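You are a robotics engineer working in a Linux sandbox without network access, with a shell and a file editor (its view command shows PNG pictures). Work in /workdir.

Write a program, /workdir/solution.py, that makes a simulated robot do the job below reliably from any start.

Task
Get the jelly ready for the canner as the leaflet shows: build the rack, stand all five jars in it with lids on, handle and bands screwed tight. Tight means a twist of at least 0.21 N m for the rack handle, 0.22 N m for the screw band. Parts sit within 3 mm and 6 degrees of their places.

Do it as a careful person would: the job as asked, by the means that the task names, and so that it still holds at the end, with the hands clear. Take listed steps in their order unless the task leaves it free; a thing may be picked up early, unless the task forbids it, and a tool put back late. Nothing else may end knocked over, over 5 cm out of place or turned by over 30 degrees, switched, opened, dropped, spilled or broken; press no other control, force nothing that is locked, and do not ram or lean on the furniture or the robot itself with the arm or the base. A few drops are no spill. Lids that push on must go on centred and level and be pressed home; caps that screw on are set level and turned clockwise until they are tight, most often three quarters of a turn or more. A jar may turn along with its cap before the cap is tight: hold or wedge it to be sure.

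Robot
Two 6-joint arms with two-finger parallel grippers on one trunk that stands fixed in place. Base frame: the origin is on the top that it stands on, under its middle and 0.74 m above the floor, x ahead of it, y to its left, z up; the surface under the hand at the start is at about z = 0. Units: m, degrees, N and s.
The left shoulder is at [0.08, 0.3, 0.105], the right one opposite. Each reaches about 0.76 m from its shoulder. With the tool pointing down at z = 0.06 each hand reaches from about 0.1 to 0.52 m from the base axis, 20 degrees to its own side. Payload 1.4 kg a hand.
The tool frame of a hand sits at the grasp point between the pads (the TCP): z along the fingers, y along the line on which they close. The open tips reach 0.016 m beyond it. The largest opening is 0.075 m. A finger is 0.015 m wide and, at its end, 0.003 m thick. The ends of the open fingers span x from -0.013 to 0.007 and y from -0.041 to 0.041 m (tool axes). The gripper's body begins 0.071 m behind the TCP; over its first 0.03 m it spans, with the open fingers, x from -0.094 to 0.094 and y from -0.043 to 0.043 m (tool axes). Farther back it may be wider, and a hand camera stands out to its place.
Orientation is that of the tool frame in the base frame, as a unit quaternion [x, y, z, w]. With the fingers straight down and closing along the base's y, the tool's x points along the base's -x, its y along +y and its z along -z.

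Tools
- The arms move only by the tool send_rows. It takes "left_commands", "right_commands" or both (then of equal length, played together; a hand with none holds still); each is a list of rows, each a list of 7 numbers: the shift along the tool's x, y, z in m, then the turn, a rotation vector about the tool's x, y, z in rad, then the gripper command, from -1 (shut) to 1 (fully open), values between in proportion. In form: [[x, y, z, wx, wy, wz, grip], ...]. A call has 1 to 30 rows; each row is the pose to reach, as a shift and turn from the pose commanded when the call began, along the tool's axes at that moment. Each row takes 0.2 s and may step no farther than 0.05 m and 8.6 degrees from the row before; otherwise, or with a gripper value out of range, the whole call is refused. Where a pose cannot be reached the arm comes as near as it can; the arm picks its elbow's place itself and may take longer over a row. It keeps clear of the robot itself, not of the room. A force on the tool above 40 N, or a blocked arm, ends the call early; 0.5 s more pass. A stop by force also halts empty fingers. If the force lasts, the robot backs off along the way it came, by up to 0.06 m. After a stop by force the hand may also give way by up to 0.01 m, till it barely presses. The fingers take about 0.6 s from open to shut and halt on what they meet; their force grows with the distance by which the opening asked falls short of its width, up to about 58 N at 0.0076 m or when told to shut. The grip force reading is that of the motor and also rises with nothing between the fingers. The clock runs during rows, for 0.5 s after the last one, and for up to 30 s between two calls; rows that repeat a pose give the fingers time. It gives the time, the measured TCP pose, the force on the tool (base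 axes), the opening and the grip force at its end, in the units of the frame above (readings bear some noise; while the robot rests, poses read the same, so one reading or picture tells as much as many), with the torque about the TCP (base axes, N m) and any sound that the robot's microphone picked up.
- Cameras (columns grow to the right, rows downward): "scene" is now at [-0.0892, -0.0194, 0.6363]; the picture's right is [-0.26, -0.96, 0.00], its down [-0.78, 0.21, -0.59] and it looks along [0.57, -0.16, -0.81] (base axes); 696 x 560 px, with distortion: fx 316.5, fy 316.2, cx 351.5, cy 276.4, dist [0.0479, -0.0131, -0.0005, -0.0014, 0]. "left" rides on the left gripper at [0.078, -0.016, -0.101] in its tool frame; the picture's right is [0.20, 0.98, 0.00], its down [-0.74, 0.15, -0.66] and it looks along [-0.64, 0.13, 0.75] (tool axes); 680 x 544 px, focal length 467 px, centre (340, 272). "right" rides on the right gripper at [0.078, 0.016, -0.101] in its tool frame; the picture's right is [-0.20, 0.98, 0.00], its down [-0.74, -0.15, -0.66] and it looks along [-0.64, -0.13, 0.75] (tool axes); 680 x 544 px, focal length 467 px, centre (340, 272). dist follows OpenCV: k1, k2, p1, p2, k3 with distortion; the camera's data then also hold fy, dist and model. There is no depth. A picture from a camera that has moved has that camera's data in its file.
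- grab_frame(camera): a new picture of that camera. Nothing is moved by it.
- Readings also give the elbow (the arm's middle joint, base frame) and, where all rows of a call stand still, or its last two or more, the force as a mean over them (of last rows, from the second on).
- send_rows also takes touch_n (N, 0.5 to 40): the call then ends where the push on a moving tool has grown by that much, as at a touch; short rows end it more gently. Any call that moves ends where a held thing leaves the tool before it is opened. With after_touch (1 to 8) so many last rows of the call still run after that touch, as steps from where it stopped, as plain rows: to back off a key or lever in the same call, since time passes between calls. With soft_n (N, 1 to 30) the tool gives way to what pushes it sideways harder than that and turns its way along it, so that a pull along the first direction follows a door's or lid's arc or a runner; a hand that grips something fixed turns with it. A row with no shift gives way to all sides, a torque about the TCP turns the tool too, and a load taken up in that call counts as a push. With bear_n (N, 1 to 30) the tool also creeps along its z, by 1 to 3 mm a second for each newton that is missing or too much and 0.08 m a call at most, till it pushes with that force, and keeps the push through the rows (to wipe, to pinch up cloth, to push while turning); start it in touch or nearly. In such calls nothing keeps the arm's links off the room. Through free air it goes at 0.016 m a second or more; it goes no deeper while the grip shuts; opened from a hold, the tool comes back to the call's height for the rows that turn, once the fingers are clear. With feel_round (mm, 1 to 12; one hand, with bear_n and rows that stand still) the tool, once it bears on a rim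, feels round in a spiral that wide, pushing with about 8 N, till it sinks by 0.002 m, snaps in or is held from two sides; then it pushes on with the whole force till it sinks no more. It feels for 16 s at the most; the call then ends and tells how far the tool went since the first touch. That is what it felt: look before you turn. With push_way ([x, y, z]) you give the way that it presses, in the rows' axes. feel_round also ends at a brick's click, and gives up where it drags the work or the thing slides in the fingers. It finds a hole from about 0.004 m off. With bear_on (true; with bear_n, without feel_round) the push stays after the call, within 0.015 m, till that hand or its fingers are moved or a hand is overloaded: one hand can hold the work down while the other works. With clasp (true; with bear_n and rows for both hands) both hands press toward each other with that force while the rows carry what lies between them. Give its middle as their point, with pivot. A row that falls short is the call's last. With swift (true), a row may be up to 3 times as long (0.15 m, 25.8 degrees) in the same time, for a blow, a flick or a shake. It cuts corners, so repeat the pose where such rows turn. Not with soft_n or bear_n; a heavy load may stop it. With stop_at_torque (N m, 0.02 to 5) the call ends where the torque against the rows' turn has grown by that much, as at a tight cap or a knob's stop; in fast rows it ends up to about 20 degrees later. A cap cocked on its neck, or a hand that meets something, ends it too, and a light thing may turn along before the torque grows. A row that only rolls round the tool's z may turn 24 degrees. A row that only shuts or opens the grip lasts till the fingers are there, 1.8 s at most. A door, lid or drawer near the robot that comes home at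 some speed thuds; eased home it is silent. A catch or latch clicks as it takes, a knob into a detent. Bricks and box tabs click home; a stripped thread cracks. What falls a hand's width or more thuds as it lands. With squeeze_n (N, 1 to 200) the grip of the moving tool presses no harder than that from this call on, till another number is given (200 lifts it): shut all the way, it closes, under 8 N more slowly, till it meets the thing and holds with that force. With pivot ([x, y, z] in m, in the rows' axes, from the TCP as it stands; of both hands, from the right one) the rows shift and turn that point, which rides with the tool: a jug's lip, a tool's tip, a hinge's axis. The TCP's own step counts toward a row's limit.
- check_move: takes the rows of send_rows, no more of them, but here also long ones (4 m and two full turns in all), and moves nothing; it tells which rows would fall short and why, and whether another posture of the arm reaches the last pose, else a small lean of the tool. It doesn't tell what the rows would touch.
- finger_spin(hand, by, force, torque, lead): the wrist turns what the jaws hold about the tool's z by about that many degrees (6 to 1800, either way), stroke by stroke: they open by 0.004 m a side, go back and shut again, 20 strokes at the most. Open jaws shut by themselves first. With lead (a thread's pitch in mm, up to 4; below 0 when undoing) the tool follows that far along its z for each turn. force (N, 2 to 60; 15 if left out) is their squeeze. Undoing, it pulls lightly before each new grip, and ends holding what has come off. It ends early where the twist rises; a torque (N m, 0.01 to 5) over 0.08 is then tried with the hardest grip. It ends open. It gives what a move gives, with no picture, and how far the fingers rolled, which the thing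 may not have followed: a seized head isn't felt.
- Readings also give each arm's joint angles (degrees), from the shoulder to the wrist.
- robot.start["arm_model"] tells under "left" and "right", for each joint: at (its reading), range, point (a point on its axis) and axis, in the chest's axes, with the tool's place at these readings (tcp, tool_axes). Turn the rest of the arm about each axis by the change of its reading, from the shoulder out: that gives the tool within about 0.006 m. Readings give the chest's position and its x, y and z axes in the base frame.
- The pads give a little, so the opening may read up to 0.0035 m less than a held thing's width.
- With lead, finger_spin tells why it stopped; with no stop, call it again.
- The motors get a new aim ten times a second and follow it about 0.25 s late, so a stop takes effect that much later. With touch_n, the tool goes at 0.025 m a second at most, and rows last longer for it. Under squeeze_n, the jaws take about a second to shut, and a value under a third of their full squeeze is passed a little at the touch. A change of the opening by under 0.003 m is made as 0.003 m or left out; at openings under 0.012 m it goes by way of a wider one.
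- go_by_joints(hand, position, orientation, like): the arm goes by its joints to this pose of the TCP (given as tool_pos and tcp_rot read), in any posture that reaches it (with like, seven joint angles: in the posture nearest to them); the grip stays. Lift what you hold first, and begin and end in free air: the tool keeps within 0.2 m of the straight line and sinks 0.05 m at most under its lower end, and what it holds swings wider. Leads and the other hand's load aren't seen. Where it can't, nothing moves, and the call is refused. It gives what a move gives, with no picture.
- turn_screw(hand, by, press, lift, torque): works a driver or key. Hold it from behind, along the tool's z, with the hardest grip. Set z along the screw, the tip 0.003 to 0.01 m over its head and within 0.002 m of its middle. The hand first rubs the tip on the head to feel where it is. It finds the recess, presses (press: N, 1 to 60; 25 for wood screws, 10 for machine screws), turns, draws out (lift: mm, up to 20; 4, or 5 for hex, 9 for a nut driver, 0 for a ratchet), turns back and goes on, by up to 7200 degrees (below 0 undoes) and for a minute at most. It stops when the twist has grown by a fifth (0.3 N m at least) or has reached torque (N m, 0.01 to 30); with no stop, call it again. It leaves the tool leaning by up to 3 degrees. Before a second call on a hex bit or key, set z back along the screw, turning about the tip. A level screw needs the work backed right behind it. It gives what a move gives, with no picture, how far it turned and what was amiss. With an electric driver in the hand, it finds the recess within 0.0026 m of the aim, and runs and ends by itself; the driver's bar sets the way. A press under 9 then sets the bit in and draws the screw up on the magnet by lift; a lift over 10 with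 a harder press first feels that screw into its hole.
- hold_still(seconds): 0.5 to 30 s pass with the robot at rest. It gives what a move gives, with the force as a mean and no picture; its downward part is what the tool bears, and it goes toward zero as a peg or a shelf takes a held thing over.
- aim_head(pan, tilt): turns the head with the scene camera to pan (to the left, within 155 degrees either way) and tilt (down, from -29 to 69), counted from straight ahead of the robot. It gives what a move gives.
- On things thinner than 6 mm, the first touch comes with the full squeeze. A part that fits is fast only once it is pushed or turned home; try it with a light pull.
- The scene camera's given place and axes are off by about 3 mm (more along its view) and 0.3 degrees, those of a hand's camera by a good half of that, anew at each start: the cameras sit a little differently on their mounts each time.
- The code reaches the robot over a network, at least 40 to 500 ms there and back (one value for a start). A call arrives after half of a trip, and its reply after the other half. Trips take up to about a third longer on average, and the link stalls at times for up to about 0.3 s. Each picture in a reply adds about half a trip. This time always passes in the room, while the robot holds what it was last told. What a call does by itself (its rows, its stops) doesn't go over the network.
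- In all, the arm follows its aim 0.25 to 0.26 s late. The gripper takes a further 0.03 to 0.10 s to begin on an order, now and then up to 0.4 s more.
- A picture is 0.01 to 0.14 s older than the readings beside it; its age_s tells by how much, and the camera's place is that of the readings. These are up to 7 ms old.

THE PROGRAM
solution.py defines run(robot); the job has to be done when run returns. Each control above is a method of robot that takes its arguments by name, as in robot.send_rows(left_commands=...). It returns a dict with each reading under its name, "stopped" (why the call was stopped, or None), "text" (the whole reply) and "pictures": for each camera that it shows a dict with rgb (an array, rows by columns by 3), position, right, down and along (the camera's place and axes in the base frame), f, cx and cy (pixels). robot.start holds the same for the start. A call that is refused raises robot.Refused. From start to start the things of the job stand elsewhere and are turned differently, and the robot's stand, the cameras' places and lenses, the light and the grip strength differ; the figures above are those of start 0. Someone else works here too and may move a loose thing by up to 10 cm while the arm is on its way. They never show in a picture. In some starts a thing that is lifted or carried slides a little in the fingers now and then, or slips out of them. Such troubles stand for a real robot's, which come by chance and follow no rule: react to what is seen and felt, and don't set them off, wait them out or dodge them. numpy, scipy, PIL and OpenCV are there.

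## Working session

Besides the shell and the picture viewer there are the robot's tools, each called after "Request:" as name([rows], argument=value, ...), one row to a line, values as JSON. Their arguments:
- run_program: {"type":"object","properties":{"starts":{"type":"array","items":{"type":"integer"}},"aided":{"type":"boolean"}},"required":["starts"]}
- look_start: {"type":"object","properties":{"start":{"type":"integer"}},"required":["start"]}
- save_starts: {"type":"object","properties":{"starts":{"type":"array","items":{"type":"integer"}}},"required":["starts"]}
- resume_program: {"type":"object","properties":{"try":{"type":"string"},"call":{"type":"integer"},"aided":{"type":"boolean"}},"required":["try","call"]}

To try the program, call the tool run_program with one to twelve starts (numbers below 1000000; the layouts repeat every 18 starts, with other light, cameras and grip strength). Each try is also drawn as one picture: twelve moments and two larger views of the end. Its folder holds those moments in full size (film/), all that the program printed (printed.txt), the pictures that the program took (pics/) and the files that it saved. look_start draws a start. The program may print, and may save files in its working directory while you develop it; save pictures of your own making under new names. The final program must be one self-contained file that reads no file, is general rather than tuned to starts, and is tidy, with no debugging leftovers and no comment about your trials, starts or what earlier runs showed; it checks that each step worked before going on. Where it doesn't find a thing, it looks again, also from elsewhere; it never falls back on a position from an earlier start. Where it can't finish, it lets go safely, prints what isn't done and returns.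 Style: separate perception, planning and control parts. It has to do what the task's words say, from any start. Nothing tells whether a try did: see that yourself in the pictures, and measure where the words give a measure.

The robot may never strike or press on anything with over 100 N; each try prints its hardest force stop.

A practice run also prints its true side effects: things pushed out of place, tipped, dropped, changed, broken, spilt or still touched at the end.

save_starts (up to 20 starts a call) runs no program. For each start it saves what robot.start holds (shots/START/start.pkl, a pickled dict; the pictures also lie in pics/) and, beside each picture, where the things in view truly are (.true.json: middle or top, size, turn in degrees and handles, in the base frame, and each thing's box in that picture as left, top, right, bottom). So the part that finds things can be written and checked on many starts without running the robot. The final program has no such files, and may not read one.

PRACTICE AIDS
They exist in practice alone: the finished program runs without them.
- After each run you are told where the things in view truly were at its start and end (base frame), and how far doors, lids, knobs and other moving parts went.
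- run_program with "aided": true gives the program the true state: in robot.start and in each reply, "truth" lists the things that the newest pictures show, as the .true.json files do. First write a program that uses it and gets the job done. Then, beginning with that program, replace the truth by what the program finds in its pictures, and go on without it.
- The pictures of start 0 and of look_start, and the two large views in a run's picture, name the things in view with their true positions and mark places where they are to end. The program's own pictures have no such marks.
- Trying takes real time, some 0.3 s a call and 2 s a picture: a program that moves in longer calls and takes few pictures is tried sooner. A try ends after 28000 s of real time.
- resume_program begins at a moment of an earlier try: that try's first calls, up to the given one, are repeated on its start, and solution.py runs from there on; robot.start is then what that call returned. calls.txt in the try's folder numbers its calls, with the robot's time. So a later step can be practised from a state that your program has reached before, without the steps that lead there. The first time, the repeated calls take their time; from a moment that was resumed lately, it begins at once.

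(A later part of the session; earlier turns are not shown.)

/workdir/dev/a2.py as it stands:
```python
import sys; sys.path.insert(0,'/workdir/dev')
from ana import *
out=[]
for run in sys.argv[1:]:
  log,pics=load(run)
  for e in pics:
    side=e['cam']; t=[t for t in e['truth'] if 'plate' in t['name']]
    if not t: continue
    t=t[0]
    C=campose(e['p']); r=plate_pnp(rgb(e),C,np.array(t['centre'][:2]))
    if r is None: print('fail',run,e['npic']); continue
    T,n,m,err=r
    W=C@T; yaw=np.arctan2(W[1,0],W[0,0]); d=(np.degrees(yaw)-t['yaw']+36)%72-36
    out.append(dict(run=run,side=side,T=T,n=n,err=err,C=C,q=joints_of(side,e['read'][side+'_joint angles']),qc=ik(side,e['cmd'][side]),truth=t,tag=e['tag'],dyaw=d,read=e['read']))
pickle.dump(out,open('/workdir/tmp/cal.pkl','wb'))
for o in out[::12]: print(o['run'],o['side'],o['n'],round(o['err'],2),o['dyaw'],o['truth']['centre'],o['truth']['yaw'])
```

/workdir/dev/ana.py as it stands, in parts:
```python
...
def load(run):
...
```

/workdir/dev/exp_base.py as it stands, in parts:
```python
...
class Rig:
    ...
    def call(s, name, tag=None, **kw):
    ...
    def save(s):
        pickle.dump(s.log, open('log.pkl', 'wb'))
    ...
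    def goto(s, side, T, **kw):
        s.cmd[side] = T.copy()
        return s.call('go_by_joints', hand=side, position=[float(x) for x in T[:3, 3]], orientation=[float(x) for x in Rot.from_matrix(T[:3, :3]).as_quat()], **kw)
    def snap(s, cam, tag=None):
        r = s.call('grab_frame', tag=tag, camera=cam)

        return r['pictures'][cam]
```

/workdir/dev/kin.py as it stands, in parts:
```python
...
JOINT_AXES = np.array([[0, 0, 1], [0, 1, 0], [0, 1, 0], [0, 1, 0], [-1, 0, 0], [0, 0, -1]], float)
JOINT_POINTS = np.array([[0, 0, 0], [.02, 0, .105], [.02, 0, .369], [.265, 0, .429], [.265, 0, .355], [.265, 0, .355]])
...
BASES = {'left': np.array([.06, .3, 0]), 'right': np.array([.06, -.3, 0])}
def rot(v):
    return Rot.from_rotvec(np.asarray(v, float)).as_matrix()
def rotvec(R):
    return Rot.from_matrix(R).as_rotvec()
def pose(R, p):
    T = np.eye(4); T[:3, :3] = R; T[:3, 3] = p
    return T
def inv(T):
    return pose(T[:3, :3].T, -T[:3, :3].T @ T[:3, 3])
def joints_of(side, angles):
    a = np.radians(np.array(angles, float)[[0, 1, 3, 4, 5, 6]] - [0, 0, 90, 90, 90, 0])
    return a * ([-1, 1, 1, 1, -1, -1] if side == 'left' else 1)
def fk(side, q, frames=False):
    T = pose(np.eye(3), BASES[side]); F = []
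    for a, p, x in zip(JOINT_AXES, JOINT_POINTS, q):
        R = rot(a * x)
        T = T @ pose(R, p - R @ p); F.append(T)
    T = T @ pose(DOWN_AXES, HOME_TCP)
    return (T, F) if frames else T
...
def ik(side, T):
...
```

View /workdir/tmp/a.png

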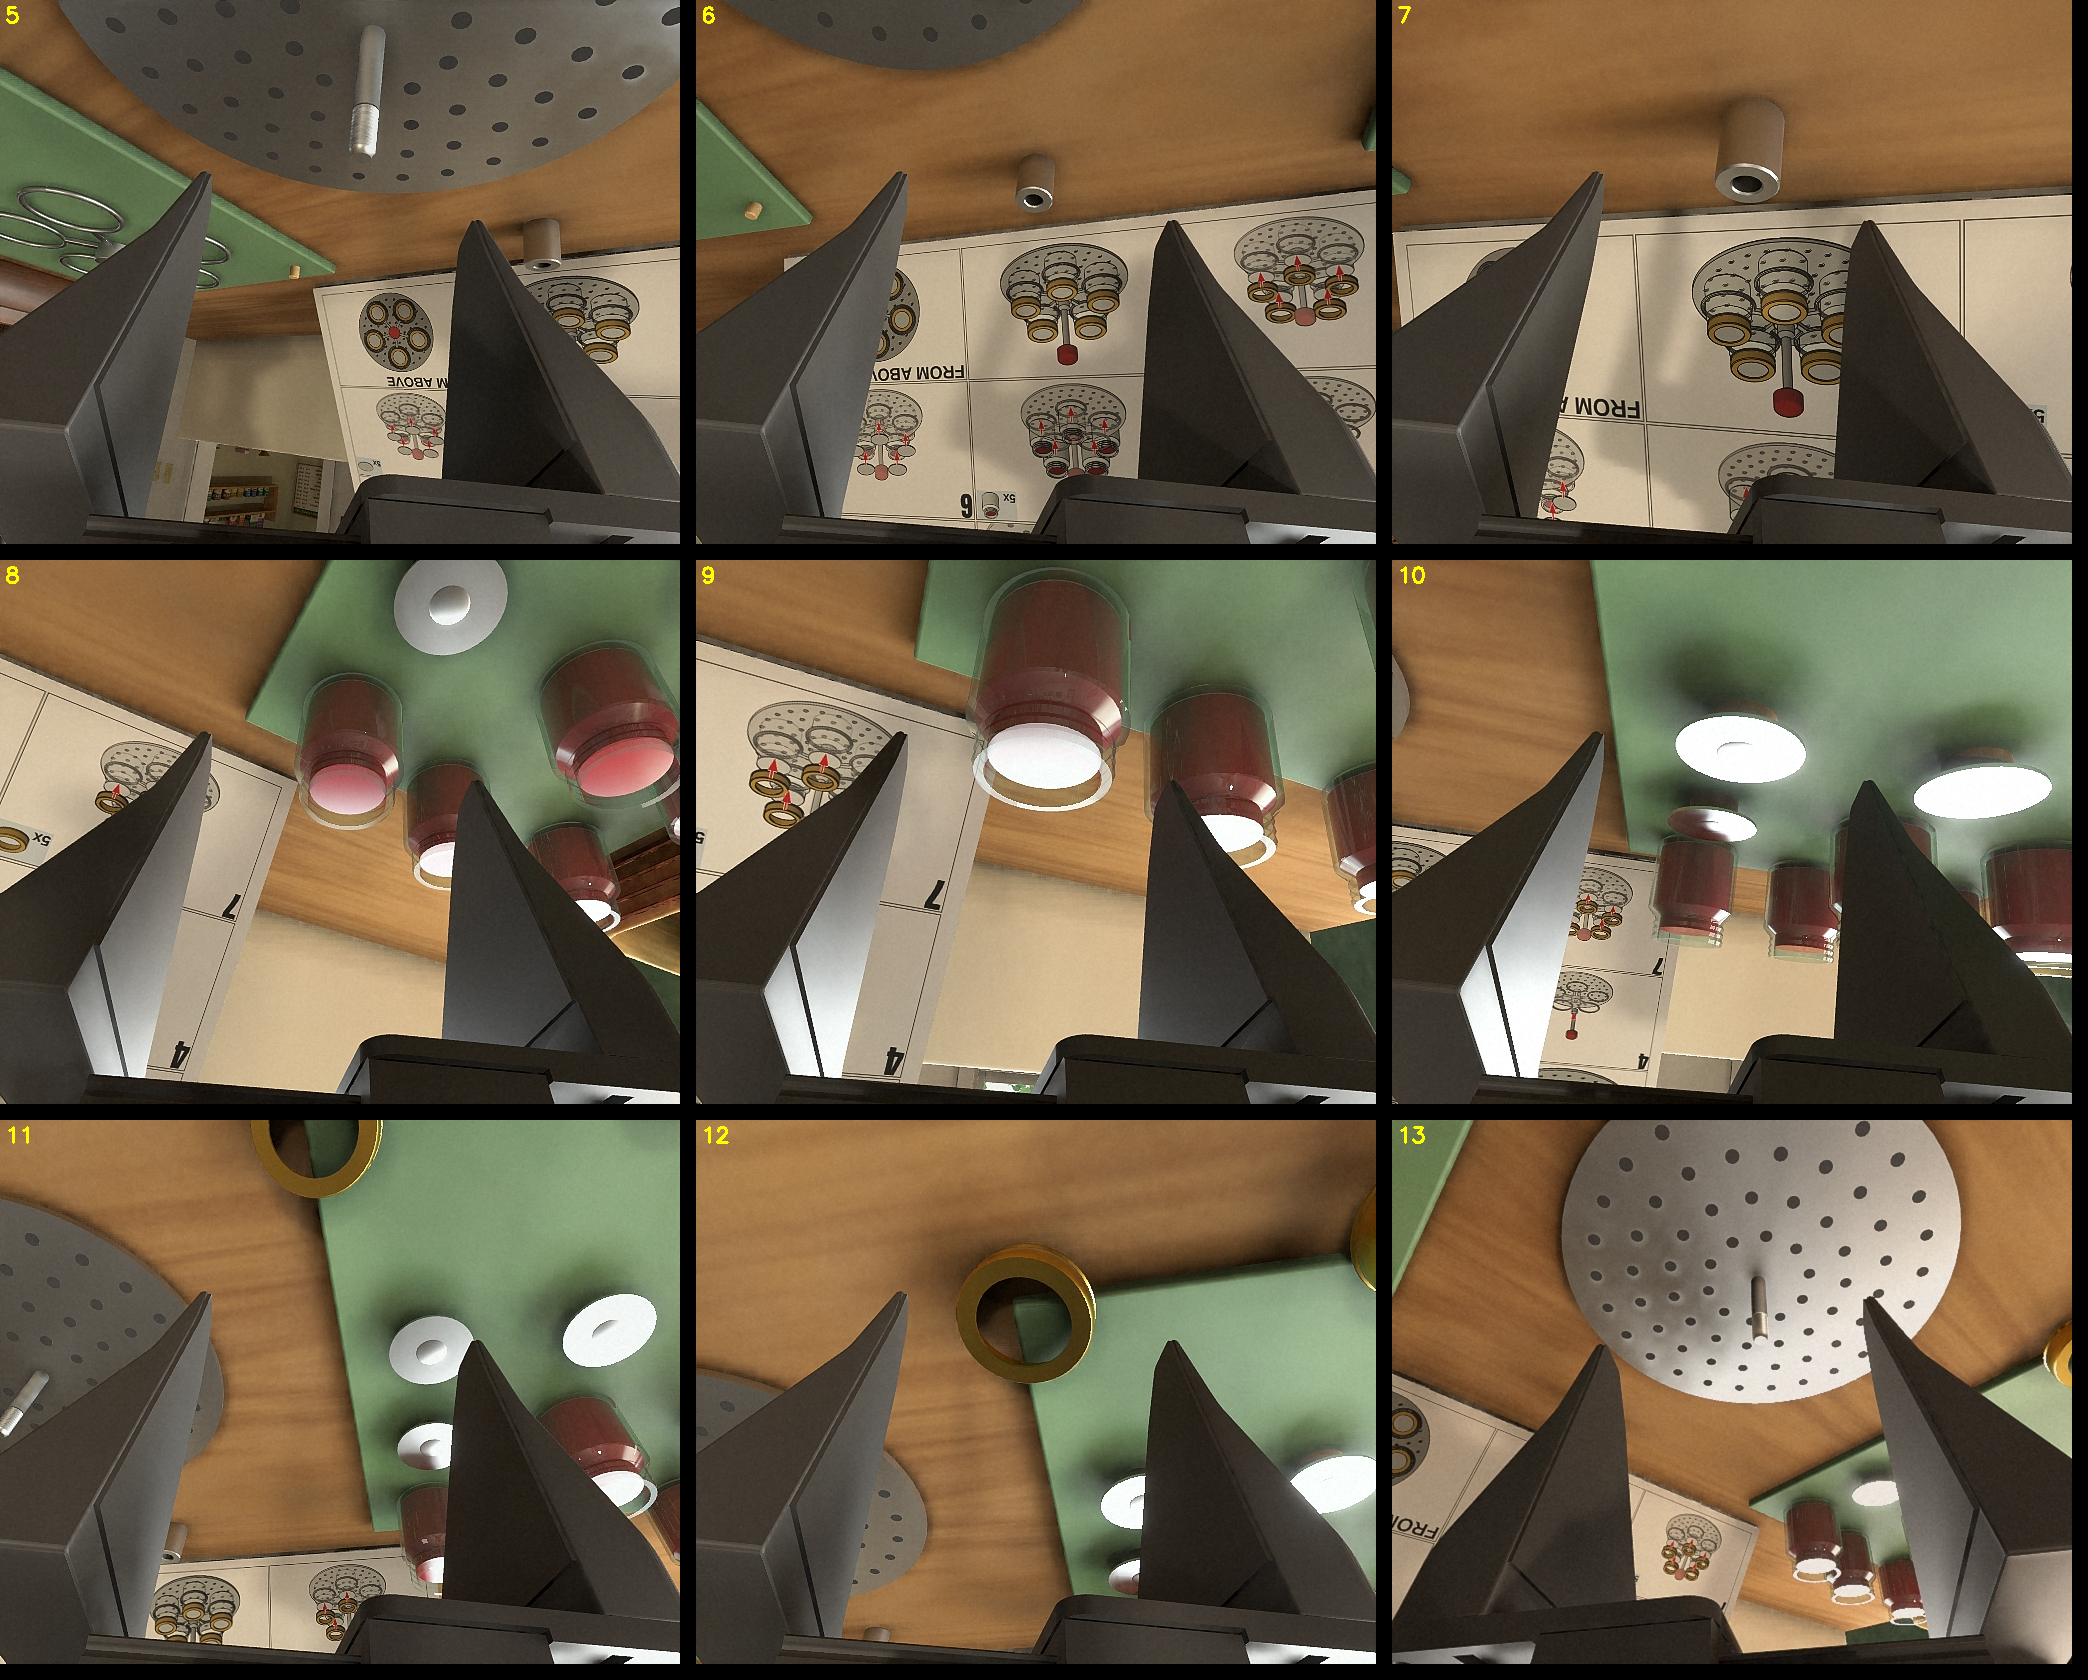

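View /workdir/tmp/b.png

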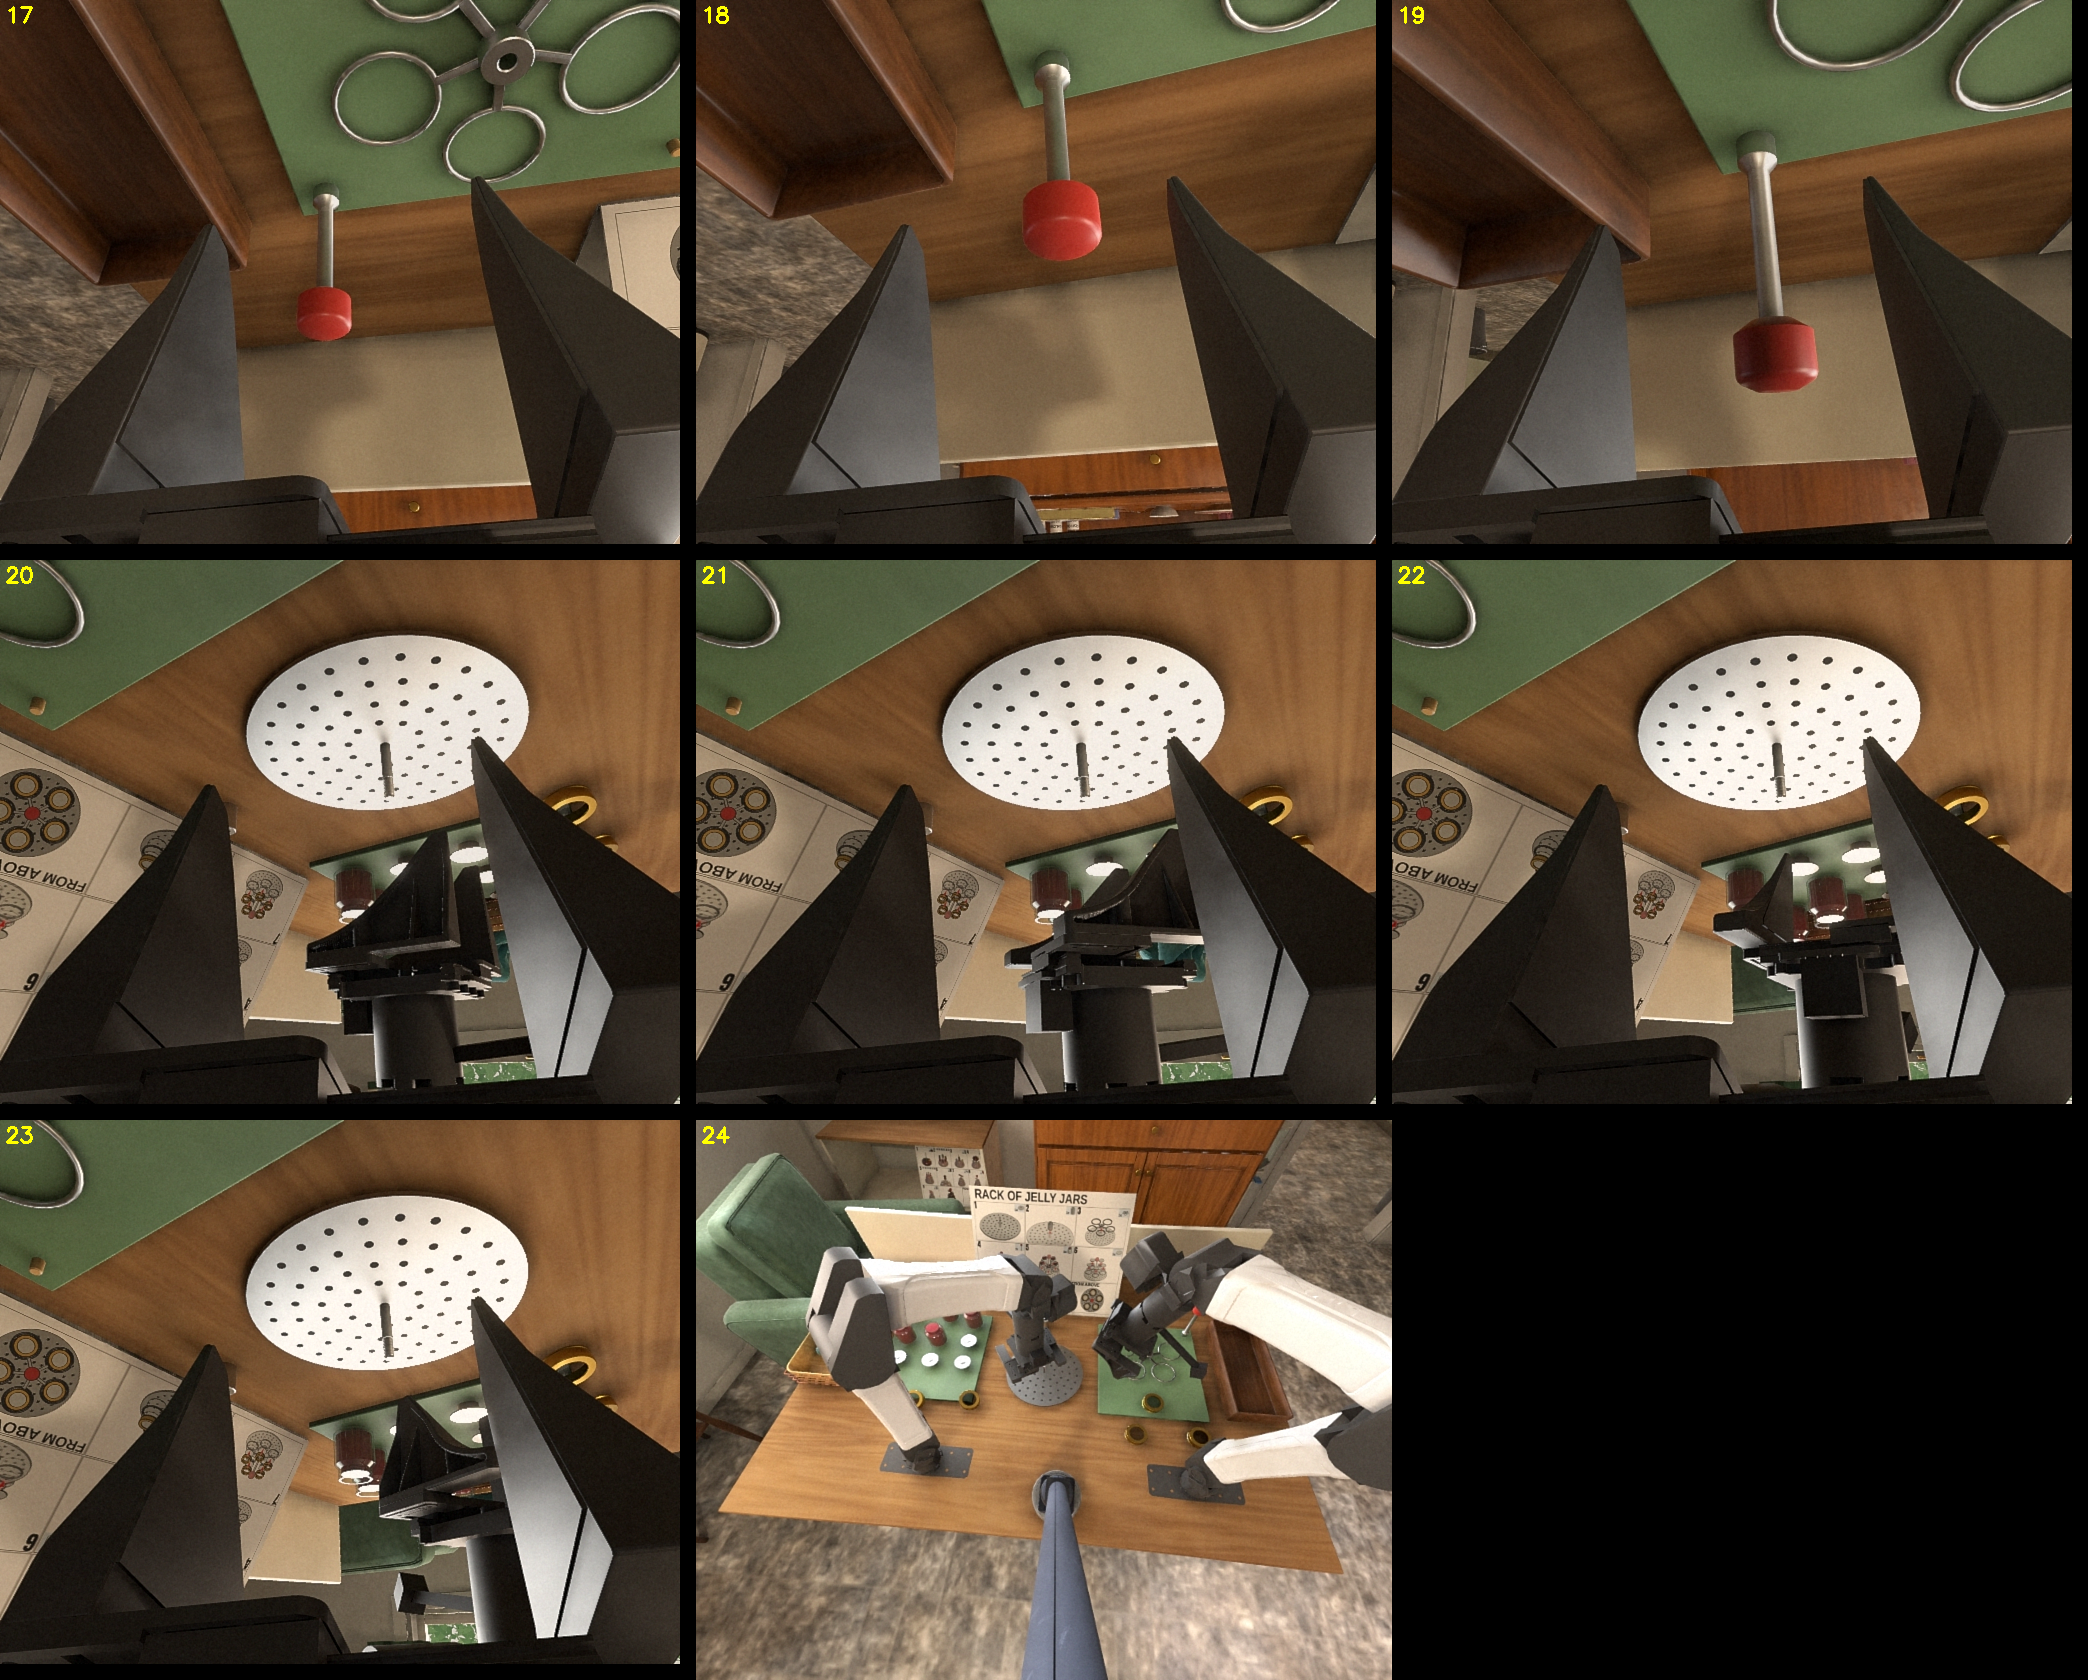

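```bash
cd /workdir; python3 dev/a2.py 005_start0 005_start12 005_start30 006 >/dev/null; python3 dev/a3.py > /dev/null; cat > dev/a4.py <<'EOF'
import sys; sys.path.insert(0,'/workdir/dev')
from ana import *
groups=pickle.load(open('/workdir/tmp/cal2.pkl','rb'))
def ex(v): return pose(rot(v[3:]),v[:3])
def grav(side,q):
    T,F=fk(side,q,True); tau=np.zeros(6)
    for k,m,p in ((1,1.47,[.02,0,.24]),(2,1.0,[.14,0,.42]),(3,.47,[.29,0,.39]),(4,.4,[.265,0,.34]),(5,.75,[.255,0,.28])):
        P=F[k][:3,:3]@p+F[k][:3,3]
        for i in range(k+1):
            a=F[i][:3,:3]@JOINT_AXES[i]; o=F[i][:3,:3]@JOINT_POINTS[i]+F[i][:3,3]
            tau[i]+=a@np.cross(P-o,[0,0,-9.81*m])
    return tau
def mount(side):
    s=1 if side=='right' else -1
    M=np.array([[-.203*s,-.7385,-.643],[.9792,-.1535*s,-.133*s],[0,-.6567,.7542]]); U,_,V=np.linalg.svd(M)
    return pose(U@V,[.0778,.0161*s,-.1013])
for key,G in groups.items():
  side=key[1]
  G=[o for o in G if o['n']>=25 and o['tag'] in('plate',)]
  if len(G)<10: continue
  for o in G: o['g']=grav(side,o['qr']); o['d']=np.tanh((o['qc']-o['qr'])/.002)
  for mode in (0,1,2):
    def res(x,raw=False):
        r=[]
        for o in G:
            dq=x[:6].copy()
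            dq+=x[18:24]*o['g']
            if mode>=1: dq+=x[24:30]*o['d']
            if mode>=2: dq+=x[30:36]*np.tanh(o['g']/.05)
            T=fk(side,o['qr']+dq)@o['M']@ex(x[6:12])
            P=pose(rot([0,0,x[15]])@o['P'][:3,:3],o['P'][:3,3]+x[12:15])
            D=inv(P)@T@o['T']; r.append(np.r_[D[:3,3]*1e3/.3,np.degrees(rotvec(D[:3,:3]))/.1])
        r=np.array(r)
        if raw: return r*[.3,.3,.3,.1,.1,.1]
        return np.r_[r.ravel(),x[:6]/.05,x[6:9]/.002,x[9:12]/.005,x[12:14]/.0004,(x[14]-.001)/.002,x[15]/.006,x[16:18],x[18:21]/.002,x[21:24]/.02,x[24:36]/.005]
    s=least_squares(res,np.zeros(36)); x=s.x
    np.set_printoptions(precision=2)
    print(key,mode,'rms',res(x,True).std(0),'off',np.degrees(x[:6]),'cam',x[6:9]*1e3,np.degrees(x[9:12]),'plate',x[12:15]*1e3)
    if mode: print('      flex',np.degrees(x[18:24]),'dir',np.degrees(x[24:30]),'play',np.degrees(x[30:36]))
EOF
python3 dev/a4.py
```

```text
('005_start0', 'right') 0 rms [0.46 0.46 0.32 0.12 0.1  0.15] off [ 1.74 -2.23  3.43 -2.86  1.87 -1.03] cam [-0.8   0.55 -0.54] [0.08 0.   0.04] plate [1.93 0.45 0.22]
('005_start0', 'right') 1 rms [0.34 0.4  0.3  0.09 0.09 0.11] off [ 1.73 -2.09  3.21 -2.9   1.87 -1.07] cam [-0.8   0.55 -0.55] [0.04 0.   0.04] plate [2.29 0.59 0.07]
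      flex [-0.    0.15 -0.3   0.94  0.87  0.02] dir [-0.07 -0.03 -0.03 -0.01 -0.09 -0.05] play [0. 0. 0. 0. 0. 0.]
('005_start0', 'right') 2 rms [0.36 0.33 0.3  0.1  0.08 0.11] off [ 1.72 -2.    3.27 -2.9   1.86 -1.07] cam [-0.76  0.7  -0.72] [0.04 0.01 0.04] plate [2.33 0.6  0.39]
      flex [-0.    0.14 -0.32  0.85  0.42  0.03] dir [-0.07 -0.03 -0.03 -0.01 -0.09 -0.05] play [ 0.   -0.02  0.03  0.08  0.05  0.  ]
('005_start12', 'right') 0 rms [0.91 0.84 0.38 0.08 0.08 0.17] off [ 0.21 -0.19  0.18  0.57  1.22 -0.23] cam [ 2.03 -0.57 -1.53] [-0.04  0.25  0.09] plate [-1.45 -1.96  1.7 ]
('005_start12', 'right') 1 rms [0.25 0.24 0.37 0.07 0.08 0.08] off [ 0.21  0.47 -0.68  0.78  1.3  -0.02] cam [ 2.14  0.03 -2.15] [-0.09  0.26  0.09] plate [-0.43 -0.54  2.4 ]
      flex [-0.   -0.    0.08  0.25  0.69  1.4 ] dir [-0.19 -0.04 -0.02 -0.02 -0.09 -0.  ] play [0. 0. 0. 0. 0. 0.]
('005_start12', 'right') 2 rms [0.25 0.24 0.37 0.06 0.08 0.08] off [ 0.21  0.45 -0.69  0.76  1.29 -0.04] cam [ 2.14 -0.04 -2.08] [-0.1   0.26  0.09] plate [-0.44 -0.55  2.27]
      flex [-0.   -0.    0.08  0.26  0.3   0.27] dir [-0.19 -0.04 -0.02 -0.02 -0.09  0.02] play [ 0.    0.   -0.01  0.01  0.05  0.14]
('005_start12', 'left') 0 rms [0.74 0.75 0.71 0.12 0.13 0.19] off [-0.82 -1.41  1.91 -1.47 -0.94  0.78] cam [-0.76  0.18  0.69] [-0.01 -0.13 -0.06] plate [-0.06  0.43  0.66]
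('005_start12', 'left') 1 rms [0.53 0.46 0.63 0.11 0.12 0.17] off [-0.89 -1.04  1.53 -1.36 -1.02  0.5 ] cam [-0.9   1.11  0.06] [-0.05 -0.11 -0.04] plate [ 0.57 -0.39  1.82]
      flex [ 0.    0.08 -0.08  0.58  0.46 -0.37] dir [-0.14 -0.11 -0.08 -0.04 -0.09 -0.01] play [0. 0. 0. 0. 0. 0.]
('005_start12', 'left') 2 rms [0.48 0.44 0.62 0.1  0.12 0.17] off [-0.9  -0.96  1.65 -1.58 -1.02  0.48] cam [-0.88  1.14  0.04] [-0.06 -0.1  -0.04] plate [ 0.63 -0.47  1.05]
      flex [-0.    0.07 -0.08  0.43  0.05 -0.16] dir [-0.14 -0.1  -0.07 -0.04 -0.1  -0.01] play [ 0.   -0.01  0.02  0.13  0.04 -0.02]
('005_start30', 'right') 0 rms [0.95 0.83 0.43 0.07 0.07 0.18] off [ 0.17 -0.13  0.39  0.62  1.26 -0.24] cam [ 0.15 -0.98  1.97] [-0.1  -0.04 -0.05] plate [-1.45 -1.93  2.45]
('005_start30', 'right') 1 rms [0.56 0.34 0.41 0.05 0.07 0.13] off [ 0.17  0.36 -0.26  0.77  1.32 -0.08] cam [ 0.25 -0.55  1.64] [-0.16 -0.03 -0.04] plate [-0.63 -0.79  2.8 ]
      flex [-0.   -0.    0.03  0.2   0.56  0.86] dir [-0.17 -0.04 -0.02 -0.01 -0.1  -0.03] play [0. 0. 0. 0. 0. 0.]
('005_start30', 'right') 2 rms [0.56 0.34 0.41 0.05 0.07 0.13] off [ 0.16  0.34 -0.26  0.75  1.31 -0.09] cam [ 0.25 -0.59  1.67] [-0.16 -0.03 -0.04] plate [-0.64 -0.8   2.71]
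      flex [-0.   -0.    0.04  0.21  0.29  0.21] dir [-0.17 -0.04 -0.02 -0.01 -0.1  -0.02] play [ 0.    0.   -0.    0.01  0.04  0.08]
('005_start30', 'left') 0 rms [0.81 0.75 0.7  0.1  0.13 0.19] off [-0.6  -0.99  1.26 -1.46 -0.96  0.77] cam [-0.78 -0.87  0.42] [ 0.05 -0.05  0.02] plate [-0.61  1.    0.57]
('005_start30', 'left') 1 rms [0.48 0.6  0.53 0.07 0.1  0.17] off [-0.64 -0.46  0.59 -1.35 -1.05  0.55] cam [-0.87 -0.16 -0.49] [ 0.04 -0.05  0.02] plate [0.08 0.14 1.69]
      flex [-0.    0.04  0.02  0.48  0.01  0.65] dir [-0.13 -0.11 -0.12 -0.08 -0.08 -0.03] play [0. 0. 0. 0. 0. 0.]
('005_start30', 'left') 2 rms [0.46 0.58 0.52 0.07 0.09 0.17] off [-0.64 -0.43  0.71 -1.51 -1.06  0.55] cam [-0.86 -0.19 -0.46] [ 0.04 -0.05  0.02] plate [0.11 0.1  1.04]
      flex [ 0.    0.04  0.02  0.39 -1.1  -0.07] dir [-0.12 -0.1  -0.11 -0.07 -0.08 -0.03] play [-0.   -0.    0.01  0.07  0.13  0.08]
```

```bash
cd /workdir; cat >> dev/exp_base.py <<'EOF'
    def both(s, targets, hold=1, tag=None):
        qa = {k: ik(k, s.cmd[k]) for k in targets}; n = 1
        while True:
            P = {k: [fk(k, qa[k] + (targets[k] - qa[k]) * i / n) for i in range(n + 1)] for k in targets}
            if all(np.linalg.norm((inv(x) @ y)[:3, 3]) < .045 and np.linalg.norm(rotvec((inv(x) @ y)[:3, :3])) < .14 for p in P.values() for x, y in zip(p, p[1:])): break
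            n += 1
        P = {k: p[1:] + [p[-1]] * hold for k, p in P.items()}
        for i in range(0, n + hold, 30):
            kw = {}
            for k in P:
                C = inv(s.cmd[k]); kw[k + '_commands'] = [[float(x) for x in (*(C @ T)[:3, 3], *rotvec((C @ T)[:3, :3]), s.grip[k])] for T in P[k][i:i + 30]]
                s.cmd[k] = P[k][i:i + 30][-1]
            r = s.call('send_rows', tag=tag, **kw)
            if r['stopped'] or any('reach' in k for k in r): print('NOTE', tag, r['stopped'], [(k, r[k]) for k in r if 'reach' in k])
EOF
cat > dev/e4.py <<'EOF'
def run(robot):
    R = Rig(robot)
    try:
        q = {k: joints_of(k, robot.start[k + '_joint angles']) for k in BASES}
        up = np.radians([0, 10, -15, -15, 0, 0])
        for k in ('left', 'right'):
            R.goto(k, fk(k, up + [q[k][0], 0, 0, 0, 0, 0]))
        R.snap('scene', 'up')
        R.both({k: up + [sg * 2.0, 0, 0, 0, 0, 0] for k, sg in (('left', 1), ('right', -1))})
        R.snap('scene', 'park')
        R.call('aim_head', pan=35, tilt=58); R.snap('scene', 'left')
        R.call('aim_head', pan=-35, tilt=58); R.snap('scene', 'right')
        R.both({k: up + [sg * 1.1, 0, 0, 0, 0, 0] for k, sg in (('left', 1), ('right', -1))})
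        R.snap('scene', 'right2')
    finally:
        R.save()
EOF
cat dev/kin.py dev/exp_base.py dev/e4.py > solution.py; python3 -c "
import sys; sys.path.insert(0,'dev')
from kin import *
print(fk('left',np.radians([0, 10, -15, -15, 0, 0])))"
```

```text
[[-0.93969262  0.          0.34202014  0.40552244]
 [ 0.          1.          0.          0.3       ]
 [-0.34202014  0.         -0.93969262  0.20525706]
 [ 0.          0.          0.          1.        ]]
```

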